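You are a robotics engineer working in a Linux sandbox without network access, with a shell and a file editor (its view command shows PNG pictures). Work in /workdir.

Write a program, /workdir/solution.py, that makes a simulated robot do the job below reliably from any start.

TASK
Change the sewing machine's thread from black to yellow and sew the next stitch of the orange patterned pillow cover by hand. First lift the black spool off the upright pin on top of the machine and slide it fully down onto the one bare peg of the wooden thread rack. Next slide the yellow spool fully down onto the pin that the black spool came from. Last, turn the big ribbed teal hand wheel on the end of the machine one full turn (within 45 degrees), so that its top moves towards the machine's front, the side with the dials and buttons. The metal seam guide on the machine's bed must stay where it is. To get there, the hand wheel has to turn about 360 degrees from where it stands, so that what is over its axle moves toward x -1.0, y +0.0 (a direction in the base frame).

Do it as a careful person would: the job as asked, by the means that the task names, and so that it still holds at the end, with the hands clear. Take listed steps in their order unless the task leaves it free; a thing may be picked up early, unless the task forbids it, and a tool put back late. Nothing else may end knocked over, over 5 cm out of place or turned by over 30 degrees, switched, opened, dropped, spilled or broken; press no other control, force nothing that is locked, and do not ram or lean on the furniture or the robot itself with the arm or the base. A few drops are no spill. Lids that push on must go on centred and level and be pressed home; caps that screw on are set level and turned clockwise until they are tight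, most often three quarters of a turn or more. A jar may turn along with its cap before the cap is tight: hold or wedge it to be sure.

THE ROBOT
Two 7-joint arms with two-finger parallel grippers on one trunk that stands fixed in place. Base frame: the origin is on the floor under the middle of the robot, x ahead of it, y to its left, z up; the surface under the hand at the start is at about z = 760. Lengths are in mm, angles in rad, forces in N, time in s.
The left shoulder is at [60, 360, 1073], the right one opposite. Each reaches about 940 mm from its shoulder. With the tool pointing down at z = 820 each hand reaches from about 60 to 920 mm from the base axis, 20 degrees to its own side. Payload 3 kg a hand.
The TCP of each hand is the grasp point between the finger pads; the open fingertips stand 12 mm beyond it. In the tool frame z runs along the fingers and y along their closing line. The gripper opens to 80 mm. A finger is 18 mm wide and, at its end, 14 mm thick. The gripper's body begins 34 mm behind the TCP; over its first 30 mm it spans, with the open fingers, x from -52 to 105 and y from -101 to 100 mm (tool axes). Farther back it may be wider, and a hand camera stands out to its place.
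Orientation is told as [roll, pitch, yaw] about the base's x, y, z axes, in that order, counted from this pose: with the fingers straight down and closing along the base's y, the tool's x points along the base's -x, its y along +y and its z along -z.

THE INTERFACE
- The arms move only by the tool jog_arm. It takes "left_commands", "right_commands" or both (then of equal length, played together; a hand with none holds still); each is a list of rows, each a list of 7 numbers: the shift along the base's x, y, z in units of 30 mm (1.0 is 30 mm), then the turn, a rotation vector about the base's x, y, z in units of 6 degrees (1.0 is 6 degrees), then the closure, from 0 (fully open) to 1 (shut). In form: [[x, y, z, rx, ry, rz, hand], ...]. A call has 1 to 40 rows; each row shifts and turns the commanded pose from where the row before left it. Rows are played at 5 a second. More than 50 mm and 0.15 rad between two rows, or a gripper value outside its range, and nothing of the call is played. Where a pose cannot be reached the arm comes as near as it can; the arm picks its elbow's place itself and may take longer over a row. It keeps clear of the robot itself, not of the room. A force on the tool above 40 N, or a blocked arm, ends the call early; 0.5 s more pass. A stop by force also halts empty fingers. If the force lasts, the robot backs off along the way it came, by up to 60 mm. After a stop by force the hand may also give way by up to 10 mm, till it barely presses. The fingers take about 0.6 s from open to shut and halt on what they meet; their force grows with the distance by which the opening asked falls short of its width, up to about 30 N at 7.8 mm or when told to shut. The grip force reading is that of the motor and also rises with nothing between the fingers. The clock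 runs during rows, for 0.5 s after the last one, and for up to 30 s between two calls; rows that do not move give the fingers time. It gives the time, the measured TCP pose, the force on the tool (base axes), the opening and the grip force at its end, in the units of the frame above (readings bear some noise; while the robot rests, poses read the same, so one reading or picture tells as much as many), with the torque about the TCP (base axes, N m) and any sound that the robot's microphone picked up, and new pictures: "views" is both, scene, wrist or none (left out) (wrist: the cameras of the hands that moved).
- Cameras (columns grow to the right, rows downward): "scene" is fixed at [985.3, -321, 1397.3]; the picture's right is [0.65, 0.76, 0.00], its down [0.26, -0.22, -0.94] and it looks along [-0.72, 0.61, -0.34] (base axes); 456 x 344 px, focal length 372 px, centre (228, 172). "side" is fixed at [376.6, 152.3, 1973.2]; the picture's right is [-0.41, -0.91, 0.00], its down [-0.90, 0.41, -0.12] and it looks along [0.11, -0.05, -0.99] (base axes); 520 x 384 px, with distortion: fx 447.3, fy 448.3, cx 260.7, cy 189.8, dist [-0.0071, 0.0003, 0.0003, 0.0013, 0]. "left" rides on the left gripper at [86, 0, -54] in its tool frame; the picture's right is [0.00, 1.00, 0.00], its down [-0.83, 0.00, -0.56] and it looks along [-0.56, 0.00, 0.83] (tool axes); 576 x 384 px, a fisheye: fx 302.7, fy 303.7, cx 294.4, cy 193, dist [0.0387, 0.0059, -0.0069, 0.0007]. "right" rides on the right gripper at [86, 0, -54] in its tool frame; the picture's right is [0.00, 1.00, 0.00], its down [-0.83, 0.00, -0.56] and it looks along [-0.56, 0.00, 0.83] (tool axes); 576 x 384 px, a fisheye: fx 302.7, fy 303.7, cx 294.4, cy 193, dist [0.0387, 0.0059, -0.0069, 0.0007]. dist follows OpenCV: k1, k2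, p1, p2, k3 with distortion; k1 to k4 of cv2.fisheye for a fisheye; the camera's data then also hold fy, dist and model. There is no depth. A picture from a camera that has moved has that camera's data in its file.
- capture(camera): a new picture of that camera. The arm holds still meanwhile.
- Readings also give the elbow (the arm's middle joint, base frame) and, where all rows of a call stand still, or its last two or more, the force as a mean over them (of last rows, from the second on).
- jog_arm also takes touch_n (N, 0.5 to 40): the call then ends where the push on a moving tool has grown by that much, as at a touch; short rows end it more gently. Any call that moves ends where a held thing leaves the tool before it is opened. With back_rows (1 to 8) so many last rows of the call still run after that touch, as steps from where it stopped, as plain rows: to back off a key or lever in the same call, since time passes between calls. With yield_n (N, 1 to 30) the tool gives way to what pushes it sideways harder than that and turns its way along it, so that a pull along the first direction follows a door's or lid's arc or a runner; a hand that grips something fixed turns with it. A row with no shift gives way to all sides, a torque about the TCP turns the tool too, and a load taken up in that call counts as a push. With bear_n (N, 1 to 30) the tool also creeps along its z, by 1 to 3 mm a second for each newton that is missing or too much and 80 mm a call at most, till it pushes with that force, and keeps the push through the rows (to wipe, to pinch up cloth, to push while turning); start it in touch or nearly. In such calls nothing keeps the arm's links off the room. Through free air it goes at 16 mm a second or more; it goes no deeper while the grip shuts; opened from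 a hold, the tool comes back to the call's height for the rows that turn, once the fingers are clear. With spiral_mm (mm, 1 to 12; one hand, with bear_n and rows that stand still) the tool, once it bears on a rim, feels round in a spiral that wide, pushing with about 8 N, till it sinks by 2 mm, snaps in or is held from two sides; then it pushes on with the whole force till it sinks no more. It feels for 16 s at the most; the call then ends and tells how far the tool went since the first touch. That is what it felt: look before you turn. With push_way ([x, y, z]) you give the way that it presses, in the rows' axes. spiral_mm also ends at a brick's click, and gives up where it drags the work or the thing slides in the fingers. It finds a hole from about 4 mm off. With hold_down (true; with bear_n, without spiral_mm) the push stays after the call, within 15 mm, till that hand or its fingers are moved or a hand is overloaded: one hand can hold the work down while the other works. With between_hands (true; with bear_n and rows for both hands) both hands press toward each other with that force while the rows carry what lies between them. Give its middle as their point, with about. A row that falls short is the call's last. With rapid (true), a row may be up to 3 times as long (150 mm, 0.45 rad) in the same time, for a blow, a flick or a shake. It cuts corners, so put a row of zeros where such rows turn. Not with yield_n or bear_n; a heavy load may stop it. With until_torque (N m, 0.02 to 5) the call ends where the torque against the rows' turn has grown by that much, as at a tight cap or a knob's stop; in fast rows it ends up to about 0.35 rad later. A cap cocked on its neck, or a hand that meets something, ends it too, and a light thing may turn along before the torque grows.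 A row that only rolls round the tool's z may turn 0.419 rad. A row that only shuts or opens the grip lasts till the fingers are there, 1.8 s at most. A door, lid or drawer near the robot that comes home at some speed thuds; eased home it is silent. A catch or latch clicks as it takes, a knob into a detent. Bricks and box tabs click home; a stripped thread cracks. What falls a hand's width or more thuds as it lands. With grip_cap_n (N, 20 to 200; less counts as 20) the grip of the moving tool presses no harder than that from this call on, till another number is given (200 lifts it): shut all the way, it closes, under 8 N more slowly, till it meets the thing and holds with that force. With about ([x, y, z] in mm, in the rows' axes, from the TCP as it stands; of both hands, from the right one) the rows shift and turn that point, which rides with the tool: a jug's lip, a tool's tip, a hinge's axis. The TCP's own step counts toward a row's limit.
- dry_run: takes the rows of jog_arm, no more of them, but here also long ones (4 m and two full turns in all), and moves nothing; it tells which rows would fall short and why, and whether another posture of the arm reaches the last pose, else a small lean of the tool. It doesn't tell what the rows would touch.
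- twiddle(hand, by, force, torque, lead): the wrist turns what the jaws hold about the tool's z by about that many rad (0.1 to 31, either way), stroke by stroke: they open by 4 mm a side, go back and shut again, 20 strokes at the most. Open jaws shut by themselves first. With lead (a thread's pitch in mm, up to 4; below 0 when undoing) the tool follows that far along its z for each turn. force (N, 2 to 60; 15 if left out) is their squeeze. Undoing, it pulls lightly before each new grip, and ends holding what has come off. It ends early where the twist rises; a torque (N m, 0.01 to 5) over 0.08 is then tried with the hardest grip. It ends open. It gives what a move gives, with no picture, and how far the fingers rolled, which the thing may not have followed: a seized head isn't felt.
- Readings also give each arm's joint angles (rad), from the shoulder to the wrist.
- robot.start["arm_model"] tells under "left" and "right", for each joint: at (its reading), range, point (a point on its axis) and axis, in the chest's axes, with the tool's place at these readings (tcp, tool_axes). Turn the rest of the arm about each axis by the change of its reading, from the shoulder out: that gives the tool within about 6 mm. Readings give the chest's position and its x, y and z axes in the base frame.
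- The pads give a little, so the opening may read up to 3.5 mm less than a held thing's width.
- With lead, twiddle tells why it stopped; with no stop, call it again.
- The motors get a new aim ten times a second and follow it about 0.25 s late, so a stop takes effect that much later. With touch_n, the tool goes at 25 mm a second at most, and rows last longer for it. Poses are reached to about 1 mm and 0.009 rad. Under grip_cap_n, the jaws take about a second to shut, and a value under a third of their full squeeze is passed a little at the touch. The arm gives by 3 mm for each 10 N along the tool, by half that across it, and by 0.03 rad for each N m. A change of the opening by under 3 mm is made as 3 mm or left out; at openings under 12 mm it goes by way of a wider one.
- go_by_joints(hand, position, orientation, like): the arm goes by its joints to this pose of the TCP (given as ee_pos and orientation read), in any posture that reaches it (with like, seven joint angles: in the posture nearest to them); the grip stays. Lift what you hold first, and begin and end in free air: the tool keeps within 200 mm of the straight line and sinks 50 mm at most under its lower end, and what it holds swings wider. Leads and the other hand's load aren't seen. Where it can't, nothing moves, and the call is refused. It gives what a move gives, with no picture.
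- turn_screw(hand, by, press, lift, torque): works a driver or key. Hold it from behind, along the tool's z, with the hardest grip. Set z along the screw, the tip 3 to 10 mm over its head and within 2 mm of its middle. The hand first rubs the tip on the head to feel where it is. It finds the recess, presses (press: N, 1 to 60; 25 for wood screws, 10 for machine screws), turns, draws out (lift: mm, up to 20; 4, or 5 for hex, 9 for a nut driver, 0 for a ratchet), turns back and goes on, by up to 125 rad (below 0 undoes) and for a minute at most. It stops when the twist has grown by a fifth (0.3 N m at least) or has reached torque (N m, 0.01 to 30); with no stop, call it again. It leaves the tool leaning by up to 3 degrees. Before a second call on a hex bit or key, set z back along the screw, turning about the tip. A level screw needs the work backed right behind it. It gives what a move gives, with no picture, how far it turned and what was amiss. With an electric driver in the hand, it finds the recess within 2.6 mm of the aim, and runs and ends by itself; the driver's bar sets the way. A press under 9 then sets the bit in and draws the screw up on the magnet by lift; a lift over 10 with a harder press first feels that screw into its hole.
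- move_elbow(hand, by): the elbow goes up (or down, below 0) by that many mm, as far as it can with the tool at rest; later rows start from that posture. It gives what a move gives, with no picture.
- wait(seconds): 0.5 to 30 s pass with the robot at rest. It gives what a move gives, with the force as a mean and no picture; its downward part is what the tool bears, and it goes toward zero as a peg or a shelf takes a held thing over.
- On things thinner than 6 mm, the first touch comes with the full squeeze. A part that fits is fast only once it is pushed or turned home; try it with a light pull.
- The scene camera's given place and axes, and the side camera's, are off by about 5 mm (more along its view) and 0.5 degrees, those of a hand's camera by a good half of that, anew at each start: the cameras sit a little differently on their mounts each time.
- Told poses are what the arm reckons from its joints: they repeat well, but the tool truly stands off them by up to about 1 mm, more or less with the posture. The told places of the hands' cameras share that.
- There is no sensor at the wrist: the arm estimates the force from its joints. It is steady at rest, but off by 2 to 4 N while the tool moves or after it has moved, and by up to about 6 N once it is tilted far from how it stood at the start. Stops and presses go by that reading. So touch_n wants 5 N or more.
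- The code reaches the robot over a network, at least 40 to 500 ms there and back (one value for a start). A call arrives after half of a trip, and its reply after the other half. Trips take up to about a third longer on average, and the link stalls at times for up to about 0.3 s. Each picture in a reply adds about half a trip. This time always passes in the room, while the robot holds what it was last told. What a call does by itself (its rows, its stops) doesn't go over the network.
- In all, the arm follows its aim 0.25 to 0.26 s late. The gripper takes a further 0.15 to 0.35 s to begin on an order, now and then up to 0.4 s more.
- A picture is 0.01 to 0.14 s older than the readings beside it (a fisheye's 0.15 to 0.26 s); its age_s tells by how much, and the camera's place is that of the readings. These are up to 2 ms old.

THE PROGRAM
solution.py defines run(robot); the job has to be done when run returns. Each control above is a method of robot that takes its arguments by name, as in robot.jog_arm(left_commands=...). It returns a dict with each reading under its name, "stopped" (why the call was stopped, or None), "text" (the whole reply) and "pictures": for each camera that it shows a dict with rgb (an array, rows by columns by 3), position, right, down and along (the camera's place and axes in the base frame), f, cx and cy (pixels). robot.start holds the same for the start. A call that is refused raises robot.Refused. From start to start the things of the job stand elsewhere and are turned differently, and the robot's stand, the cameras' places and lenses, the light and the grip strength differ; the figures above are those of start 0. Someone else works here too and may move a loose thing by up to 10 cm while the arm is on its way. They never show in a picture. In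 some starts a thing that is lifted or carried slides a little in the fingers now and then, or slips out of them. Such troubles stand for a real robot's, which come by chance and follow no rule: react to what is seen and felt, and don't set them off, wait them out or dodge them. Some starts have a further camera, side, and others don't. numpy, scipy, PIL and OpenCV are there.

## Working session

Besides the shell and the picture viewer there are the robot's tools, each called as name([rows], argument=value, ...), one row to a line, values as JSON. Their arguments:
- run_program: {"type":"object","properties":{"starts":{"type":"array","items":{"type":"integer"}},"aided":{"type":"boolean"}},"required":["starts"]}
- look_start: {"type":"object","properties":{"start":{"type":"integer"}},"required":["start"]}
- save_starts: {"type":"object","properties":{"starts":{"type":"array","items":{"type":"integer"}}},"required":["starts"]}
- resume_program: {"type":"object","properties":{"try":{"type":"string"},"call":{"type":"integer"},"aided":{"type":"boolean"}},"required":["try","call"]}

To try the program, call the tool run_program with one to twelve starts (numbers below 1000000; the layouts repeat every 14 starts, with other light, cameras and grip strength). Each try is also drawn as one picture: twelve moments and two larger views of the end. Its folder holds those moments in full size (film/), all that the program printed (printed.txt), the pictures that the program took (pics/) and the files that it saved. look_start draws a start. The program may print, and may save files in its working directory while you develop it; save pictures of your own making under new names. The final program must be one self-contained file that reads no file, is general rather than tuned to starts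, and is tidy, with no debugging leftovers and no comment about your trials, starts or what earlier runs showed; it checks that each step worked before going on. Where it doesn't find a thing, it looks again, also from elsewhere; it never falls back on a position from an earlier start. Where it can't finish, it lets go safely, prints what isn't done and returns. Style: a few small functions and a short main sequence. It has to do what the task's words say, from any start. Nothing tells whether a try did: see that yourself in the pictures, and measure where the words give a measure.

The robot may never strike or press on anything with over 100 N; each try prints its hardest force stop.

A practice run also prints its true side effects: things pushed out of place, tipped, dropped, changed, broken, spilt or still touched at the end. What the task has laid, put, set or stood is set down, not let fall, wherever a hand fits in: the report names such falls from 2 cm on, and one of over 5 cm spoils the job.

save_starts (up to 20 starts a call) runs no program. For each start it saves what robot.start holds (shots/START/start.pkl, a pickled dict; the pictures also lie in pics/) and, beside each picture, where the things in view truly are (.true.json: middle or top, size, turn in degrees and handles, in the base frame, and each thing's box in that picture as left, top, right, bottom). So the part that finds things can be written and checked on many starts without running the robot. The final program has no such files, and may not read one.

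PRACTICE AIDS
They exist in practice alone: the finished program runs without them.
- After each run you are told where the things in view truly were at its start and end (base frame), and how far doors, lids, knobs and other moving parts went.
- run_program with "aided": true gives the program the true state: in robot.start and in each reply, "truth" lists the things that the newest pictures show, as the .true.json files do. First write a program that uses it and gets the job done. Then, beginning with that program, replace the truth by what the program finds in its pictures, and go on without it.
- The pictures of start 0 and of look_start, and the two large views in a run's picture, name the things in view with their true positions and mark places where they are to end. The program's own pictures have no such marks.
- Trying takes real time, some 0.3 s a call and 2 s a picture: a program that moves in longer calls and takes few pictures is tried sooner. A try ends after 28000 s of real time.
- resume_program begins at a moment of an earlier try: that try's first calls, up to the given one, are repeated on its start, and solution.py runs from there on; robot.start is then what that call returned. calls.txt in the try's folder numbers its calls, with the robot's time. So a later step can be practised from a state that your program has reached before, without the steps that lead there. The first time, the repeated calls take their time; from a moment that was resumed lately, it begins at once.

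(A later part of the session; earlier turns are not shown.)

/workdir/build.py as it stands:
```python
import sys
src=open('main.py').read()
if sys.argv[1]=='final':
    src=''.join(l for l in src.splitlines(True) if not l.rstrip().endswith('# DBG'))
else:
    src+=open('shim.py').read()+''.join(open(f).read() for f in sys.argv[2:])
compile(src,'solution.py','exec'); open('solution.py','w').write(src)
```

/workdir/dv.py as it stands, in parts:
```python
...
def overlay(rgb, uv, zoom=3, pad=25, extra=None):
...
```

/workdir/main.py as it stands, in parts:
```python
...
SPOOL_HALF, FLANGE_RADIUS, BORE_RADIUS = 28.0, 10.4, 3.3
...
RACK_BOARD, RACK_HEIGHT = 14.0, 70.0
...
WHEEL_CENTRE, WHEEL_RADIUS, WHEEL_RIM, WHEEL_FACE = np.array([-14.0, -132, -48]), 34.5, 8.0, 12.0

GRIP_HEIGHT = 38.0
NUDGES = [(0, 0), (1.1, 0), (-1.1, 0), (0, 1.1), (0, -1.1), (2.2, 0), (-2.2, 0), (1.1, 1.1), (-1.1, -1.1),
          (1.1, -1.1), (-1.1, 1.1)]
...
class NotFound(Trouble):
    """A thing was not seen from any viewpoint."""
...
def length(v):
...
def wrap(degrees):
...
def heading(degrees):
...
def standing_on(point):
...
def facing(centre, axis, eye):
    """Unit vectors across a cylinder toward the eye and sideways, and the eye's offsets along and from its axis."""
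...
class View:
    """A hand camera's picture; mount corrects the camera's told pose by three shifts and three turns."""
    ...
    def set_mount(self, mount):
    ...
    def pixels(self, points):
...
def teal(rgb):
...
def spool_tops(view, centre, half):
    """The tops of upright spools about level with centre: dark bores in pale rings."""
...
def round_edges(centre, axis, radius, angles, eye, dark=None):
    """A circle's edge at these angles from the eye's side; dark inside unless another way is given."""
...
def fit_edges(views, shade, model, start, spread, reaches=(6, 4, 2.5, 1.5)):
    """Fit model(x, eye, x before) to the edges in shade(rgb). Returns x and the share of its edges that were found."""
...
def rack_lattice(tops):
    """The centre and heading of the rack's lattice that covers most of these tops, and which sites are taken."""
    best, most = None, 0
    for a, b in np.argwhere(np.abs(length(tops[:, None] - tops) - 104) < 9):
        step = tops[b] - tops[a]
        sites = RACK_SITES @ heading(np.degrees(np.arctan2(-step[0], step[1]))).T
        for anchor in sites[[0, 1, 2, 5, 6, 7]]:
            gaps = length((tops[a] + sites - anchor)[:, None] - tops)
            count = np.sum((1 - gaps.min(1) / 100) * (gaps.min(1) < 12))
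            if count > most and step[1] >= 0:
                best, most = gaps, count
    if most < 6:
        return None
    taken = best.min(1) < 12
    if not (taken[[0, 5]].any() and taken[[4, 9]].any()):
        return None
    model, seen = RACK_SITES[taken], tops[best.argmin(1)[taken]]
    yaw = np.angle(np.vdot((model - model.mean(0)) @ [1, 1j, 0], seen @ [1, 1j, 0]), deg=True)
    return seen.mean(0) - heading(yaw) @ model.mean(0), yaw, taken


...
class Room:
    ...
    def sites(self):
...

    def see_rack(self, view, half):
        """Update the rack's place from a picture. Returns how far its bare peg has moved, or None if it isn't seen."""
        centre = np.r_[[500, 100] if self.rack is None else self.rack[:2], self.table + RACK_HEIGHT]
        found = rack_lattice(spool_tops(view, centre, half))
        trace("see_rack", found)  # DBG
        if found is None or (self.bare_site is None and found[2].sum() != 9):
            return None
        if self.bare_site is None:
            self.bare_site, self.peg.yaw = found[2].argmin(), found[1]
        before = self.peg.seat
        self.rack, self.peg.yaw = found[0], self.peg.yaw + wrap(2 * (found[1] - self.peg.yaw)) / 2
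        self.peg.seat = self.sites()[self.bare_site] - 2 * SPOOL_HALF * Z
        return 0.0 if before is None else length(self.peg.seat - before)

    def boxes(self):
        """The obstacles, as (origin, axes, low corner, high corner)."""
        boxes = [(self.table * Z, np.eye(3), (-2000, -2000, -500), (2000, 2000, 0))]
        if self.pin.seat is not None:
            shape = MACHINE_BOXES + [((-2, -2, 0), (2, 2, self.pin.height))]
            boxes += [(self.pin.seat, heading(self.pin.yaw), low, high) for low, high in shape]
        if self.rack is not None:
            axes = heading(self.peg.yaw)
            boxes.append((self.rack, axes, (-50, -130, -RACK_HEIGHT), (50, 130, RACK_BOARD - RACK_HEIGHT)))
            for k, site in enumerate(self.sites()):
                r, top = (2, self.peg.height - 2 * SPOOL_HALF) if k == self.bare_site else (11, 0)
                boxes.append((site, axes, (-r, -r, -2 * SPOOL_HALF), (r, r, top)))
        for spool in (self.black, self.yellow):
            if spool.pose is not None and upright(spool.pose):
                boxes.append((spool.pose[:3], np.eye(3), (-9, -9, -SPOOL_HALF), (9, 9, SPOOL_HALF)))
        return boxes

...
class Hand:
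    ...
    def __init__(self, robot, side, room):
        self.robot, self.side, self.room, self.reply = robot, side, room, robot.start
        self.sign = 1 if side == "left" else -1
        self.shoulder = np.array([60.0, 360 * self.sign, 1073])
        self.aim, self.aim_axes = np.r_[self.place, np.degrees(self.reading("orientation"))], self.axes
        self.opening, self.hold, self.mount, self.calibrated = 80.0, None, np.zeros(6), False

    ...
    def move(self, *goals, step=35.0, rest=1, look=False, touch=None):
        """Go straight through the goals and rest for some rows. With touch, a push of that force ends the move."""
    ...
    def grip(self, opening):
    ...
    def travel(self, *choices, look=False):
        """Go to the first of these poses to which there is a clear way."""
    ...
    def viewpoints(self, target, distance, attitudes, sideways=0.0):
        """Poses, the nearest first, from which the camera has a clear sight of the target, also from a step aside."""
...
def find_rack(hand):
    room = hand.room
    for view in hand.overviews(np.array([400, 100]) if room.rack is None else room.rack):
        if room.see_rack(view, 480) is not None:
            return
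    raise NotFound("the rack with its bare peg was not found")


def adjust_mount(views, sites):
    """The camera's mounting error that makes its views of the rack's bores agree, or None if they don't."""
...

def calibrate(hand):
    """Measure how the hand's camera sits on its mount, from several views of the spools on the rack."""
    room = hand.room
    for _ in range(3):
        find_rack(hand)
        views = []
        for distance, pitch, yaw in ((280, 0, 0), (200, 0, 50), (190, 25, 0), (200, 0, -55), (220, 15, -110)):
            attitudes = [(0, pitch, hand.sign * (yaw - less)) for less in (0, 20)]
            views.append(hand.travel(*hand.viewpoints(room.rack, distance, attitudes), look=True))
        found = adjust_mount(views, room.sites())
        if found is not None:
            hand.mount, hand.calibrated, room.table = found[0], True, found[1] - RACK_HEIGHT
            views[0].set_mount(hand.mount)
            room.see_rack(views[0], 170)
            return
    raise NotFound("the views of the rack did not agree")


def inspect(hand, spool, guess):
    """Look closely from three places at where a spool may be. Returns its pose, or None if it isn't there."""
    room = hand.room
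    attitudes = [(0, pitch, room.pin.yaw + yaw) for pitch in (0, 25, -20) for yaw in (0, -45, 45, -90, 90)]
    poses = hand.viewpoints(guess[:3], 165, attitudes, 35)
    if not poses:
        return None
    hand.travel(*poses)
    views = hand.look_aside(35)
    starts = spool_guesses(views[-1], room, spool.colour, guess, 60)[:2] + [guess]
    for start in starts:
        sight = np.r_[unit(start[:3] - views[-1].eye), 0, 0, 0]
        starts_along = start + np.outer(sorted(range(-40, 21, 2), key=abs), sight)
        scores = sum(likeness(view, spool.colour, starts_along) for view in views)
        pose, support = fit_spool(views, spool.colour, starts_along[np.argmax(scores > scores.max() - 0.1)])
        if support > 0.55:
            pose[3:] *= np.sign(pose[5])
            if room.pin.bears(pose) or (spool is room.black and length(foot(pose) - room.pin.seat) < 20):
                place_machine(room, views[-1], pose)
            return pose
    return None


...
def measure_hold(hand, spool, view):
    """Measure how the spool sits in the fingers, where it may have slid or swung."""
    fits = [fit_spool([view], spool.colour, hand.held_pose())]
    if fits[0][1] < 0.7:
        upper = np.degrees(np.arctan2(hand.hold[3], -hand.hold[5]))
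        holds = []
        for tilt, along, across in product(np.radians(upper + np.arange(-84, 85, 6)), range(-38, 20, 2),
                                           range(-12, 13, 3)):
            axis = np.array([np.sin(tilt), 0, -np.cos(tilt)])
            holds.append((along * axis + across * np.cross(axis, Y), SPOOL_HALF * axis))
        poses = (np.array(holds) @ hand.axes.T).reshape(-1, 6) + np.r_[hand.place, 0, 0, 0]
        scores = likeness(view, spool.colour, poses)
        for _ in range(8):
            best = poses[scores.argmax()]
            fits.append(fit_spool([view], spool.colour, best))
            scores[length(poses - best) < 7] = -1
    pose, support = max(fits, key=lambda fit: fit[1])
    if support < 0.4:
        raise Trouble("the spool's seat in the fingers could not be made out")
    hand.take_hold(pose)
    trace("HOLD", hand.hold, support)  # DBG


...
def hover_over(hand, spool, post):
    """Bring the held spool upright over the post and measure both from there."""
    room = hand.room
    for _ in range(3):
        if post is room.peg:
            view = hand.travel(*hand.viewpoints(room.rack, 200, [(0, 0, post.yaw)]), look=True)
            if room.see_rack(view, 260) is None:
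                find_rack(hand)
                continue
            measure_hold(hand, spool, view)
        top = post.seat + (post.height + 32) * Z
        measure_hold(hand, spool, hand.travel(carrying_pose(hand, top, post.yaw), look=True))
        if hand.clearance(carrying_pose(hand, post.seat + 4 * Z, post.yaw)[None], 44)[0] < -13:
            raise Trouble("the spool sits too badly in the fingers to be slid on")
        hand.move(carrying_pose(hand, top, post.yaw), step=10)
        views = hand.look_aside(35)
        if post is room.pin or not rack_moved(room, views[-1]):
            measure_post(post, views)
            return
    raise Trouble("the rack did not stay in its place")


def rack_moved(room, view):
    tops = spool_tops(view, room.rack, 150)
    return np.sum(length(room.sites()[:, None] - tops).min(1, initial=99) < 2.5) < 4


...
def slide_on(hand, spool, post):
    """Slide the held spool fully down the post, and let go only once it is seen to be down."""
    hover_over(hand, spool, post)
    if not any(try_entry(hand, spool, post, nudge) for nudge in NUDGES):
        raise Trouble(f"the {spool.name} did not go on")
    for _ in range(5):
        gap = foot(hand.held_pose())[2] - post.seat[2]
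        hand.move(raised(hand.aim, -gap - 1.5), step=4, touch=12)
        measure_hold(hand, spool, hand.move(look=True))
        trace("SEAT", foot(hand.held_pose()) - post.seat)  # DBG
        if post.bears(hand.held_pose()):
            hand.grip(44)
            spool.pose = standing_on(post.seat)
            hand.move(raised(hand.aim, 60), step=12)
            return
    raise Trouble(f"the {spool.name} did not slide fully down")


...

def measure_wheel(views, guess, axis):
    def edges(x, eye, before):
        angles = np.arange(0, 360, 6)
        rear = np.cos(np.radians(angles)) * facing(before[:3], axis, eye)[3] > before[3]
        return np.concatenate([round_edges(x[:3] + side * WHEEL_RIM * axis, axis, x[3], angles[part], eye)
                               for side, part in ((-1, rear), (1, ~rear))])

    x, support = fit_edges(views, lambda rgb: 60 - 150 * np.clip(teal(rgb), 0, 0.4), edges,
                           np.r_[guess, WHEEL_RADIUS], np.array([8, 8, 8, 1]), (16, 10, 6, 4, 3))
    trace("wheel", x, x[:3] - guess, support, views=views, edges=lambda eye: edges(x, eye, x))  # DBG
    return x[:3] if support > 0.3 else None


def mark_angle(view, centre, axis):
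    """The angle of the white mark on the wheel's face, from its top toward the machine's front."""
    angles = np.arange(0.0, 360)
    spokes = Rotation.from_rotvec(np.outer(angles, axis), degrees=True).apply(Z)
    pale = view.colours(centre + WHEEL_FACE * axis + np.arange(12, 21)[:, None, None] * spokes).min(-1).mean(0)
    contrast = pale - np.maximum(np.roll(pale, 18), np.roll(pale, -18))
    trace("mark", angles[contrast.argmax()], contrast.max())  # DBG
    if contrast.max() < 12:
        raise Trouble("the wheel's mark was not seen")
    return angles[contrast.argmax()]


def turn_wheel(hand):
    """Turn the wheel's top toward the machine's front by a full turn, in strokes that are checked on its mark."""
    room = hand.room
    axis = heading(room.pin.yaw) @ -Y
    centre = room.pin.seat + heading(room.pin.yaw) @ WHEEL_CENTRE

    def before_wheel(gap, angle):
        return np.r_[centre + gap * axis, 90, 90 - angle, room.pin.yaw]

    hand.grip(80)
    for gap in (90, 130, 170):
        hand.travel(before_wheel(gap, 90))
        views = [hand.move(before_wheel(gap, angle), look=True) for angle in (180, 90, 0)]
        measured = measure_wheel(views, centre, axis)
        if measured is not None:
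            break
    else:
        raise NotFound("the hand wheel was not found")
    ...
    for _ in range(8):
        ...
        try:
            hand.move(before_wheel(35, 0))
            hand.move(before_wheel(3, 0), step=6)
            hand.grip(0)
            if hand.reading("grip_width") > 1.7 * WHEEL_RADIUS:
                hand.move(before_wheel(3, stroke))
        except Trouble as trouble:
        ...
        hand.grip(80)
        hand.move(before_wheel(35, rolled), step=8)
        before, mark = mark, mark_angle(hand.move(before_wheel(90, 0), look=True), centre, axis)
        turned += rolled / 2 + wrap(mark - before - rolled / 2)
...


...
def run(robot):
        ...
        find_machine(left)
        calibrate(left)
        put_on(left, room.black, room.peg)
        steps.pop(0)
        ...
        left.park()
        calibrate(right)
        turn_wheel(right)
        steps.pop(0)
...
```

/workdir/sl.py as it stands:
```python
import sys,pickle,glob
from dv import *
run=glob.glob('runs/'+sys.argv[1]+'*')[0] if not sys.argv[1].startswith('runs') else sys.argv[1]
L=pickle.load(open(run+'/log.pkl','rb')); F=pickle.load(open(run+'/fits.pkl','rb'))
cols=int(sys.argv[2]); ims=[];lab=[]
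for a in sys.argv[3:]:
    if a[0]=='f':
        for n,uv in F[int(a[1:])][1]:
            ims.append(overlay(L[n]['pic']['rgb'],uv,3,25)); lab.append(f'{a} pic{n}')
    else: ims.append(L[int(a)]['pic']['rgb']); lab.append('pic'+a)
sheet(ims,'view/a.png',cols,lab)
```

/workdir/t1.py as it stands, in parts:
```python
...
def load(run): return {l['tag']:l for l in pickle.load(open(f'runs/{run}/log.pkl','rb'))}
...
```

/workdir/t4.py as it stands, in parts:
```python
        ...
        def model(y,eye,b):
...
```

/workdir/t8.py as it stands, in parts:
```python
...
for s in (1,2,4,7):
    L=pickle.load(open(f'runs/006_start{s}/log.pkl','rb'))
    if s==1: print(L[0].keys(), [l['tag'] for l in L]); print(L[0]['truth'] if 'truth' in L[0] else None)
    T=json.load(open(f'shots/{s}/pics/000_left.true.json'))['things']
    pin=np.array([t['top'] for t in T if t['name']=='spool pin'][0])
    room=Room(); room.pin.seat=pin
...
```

```bash
cd /workdir
python - <<'EOF'
s=open('main.py').read()
def rep(a,b,n=1):
    global s
    assert s.count(a)==n,(a,s.count(a))
    s=s.replace(a,b)
rep('''    """The centre and heading of the rack's lattice that covers most of these tops, and which sites are taken."""''',
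    '''    """The centre and heading of the rack's lattice that covers most of these tops, or None."""''')
rep("return seen.mean(0) - heading(yaw) @ model.mean(0), yaw, taken","return seen.mean(0) - heading(yaw) @ model.mean(0), yaw")
a=s.index("    def see_rack(self"); b=s.index("    def boxes(self")
s=s[:a]+'''    def see_rack(self, view, half):
        """Update the rack's place from a picture. Returns whether it was seen."""
        centre = np.r_[[500, 100] if self.rack is None else self.rack[:2], self.table + RACK_HEIGHT]
        found = rack_lattice(spool_tops(view, centre, half))
        trace("see_rack", found)  # DBG
        if found is None:
            return False
        self.rack, self.peg.yaw = found[0], self.peg.yaw + wrap(2 * (found[1] - self.peg.yaw)) / 2
        if self.bare_site is not None:
            self.peg.seat = self.sites()[self.bare_site] - 2 * SPOOL_HALF * Z
        return True

    def taken_sites(self, view):
        """At which of the rack's sites the picture shows a spool's top."""
        return length(self.sites()[:, None] - spool_tops(view, self.rack, 150)).min(1, initial=99) < 2.5

'''+s[b:]
rep("if room.see_rack(view, 480) is not None:","if room.see_rack(view, 480):")
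rep('raise NotFound("the rack with its bare peg was not found")','raise NotFound("the rack was not found")')
rep("if room.see_rack(view, 260) is None:","if not room.see_rack(view, 260):")
a=s.index("def calibrate(hand"); b=s.index("def inspect(")
s=s[:a]+'''def survey_rack(hand):
    """From several views of the rack, measure how the hand's camera sits on its mount and find the bare peg."""
    room = hand.room
    for _ in range(3):
        find_rack(hand)
        views = []
        for distance, pitch, yaw in ((280, 0, 0), (200, 0, 50), (190, 25, 0), (200, 0, -55), (220, 15, -110)):
            attitudes = [(0, pitch, hand.sign * (yaw - less)) for less in (0, 20)]
            views.append(hand.travel(*hand.viewpoints(room.rack, distance, attitudes), look=True))
        found = adjust_mount(views, room.sites())
        if found is None:
            continue
        hand.mount, room.table = found[0], found[1] - RACK_HEIGHT
        for view in views:
            view.set_mount(hand.mount)
        room.see_rack(views[0], 170)
        bare = np.flatnonzero(sum(room.taken_sites(view) for view in views) < 2)
        trace("taken", sum(room.taken_sites(view) for view in views))  # DBG
        if len(bare) == 1:
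            room.bare_site, room.peg.seat = bare[0], room.sites()[bare[0]] - 2 * SPOOL_HALF * Z
            return
    raise NotFound("the rack's bare peg was not found")


'''+s[b:]
rep("self.opening, self.hold, self.mount, self.calibrated = 80.0, None, np.zeros(6), False","self.opening, self.hold, self.mount = 80.0, None, np.zeros(6)")
rep('''    tops = spool_tops(view, room.rack, 150)
    return np.sum(length(room.sites()[:, None] - tops).min(1, initial=99) < 2.5) < 4
''','''    return room.taken_sites(view).sum() < 4
''')
rep('''            hand.grip(44)
            spool.pose = standing_on(post.seat)''','''            hand.grip(RELEASE)
            spool.pose = standing_on(post.seat)''')
rep("GRIP_HEIGHT = 38.0\n","GRIP_HEIGHT, RELEASE = 38.0, 29.0\n")
rep("post.yaw)[None], 44)[0] < -13","post.yaw)[None], RELEASE)[0] < -13")
rep("        calibrate(left)\n","        survey_rack(left)\n")
rep("        calibrate(right)\n","")
a=s.index("def measure_wheel("); b=s.index("def mark_angle(")
s=s[:a]+'''def wheel_centre(view, guess, axis):
    """Where the picture shows the wheel's centre in the plane through guess, or None."""
    across = np.array([np.cross(axis, Z), Z])

    def edges(x, eye, _):
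        angles = np.arange(0, 360, 6)
        rear = np.cos(np.radians(angles)) * facing(guess, axis, eye)[3] > WHEEL_RADIUS
        return np.concatenate([round_edges(guess + x[:2] @ across + side * WHEEL_RIM * axis, axis, x[2], angles[part], eye)
                               for side, part in ((-1, rear), (1, ~rear))])

    x, support = fit_edges([view], lambda rgb: 60 - 150 * np.clip(teal(rgb), 0, 0.4), edges,
                           np.array([0, 0, WHEEL_RADIUS]), np.array([8, 8, 1]), (24, 16, 10, 6, 4, 3))
    trace("wheel", x, support, views=[view], edges=lambda eye: edges(x, eye, x))  # DBG
    return guess + x[:2] @ across if support > 0.3 else None


'''+s[b:]
a=s.index("    hand.grip(80)\n    for gap in (90, 130, 170)"); b=s.index("    for _ in range(8):\n        stroke")
s=s[:a]+'''    # Seen from opposite sides of the axle, the camera's mounting error cancels.
    hand.grip(80)
    for gap in (90, 130, 170):
        hand.travel(before_wheel(gap, 90))
        views = [hand.move(before_wheel(gap, angle), look=True) for angle in (180, 0)]
        seen = [wheel_centre(view, centre, axis) for view in views]
        if all(point is not None for point in seen):
            break
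    else:
        raise NotFound("the hand wheel was not found")
    centre, mark, turned = np.mean(seen, axis=0), mark_angle(views[1], seen[1], axis), 0.0
    trace("centre", centre)  # DBG
'''+s[b:]
rep("hand.move(before_wheel(3, 0), step=6)","hand.move(before_wheel(7, 0), step=6)")
rep("hand.move(before_wheel(3, stroke))","hand.move(before_wheel(7, stroke))")
rep("mark_angle(hand.move(before_wheel(90, 0), look=True), centre, axis)","mark_angle(hand.move(before_wheel(gap, 0), look=True), seen[1], axis)")
open('main.py','w').write(s)
EOF
cat > t9.py <<'EOF'
import pickle,json,glob,time
from dv import *
src=open('main.py').read(); exec(src)
np.set_printoptions(precision=2,suppress=True,linewidth=200)
ims=[]
def trace(*a,views=None,edges=None):
    print('    ',*a)
    if views:
        for v in views: ims.append(overlay(v.rgb,v.pixels(edges(v.eye)[:,0]),1,30))
for s in (1,2,4,7):
    L=pickle.load(open(f'runs/006_start{s}/log.pkl','rb'))
    T=json.load(open(f'shots/{s}/pics/000_left.true.json'))['things']
    pin=np.array([t['top'] for t in T if t['name']=='spool pin'][0])
    W=[l for l in L if l['tag'].startswith('w90')]
    views=[View(l['pic'],np.zeros(6)) for l in W][::2]
    seen=[wheel_centre(v,pin+WHEEL_CENTRE+[2,0,-2],-Y) for v in views]
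    print(s,np.mean(seen,0)-pin-WHEEL_CENTRE, mark_angle(views[1],seen[1],-Y))
EOF
python t9.py
```

```text
     wheel [ 0.01 -1.65 35.65] 0.6108345
     wheel [ 5.86  5.56 36.  ] 0.56666666
     mark 359.0 92.96842
1 [-0.94  0.   -0.05] 359.0
     wheel [ 4.37  0.96 33.77] 0.66486394
     wheel [ 0.65  3.15 34.17] 0.6166667
     mark 359.0 100.62001
2 [-0.51  0.    0.05] 359.0
     wheel [ 1.89  2.75 33.87] 0.6311225
     wheel [ 1.07  0.55 33.9 ] 0.65
     mark 0.0 104.08812
4 [ 0.52  0.   -0.35] 0.0
     wheel [ 1.35  2.   34.11] 0.7225778
     wheel [ 3.29  0.67 34.76] 0.65
     mark 359.0 95.084854
7 [-0.32  0.   -0.67] 359.0
```

```bash
cd /workdir && python build.py dev && df -h . | tail -1
```

```text
/dev/vda        252G  1.9G   80G   3% /
```

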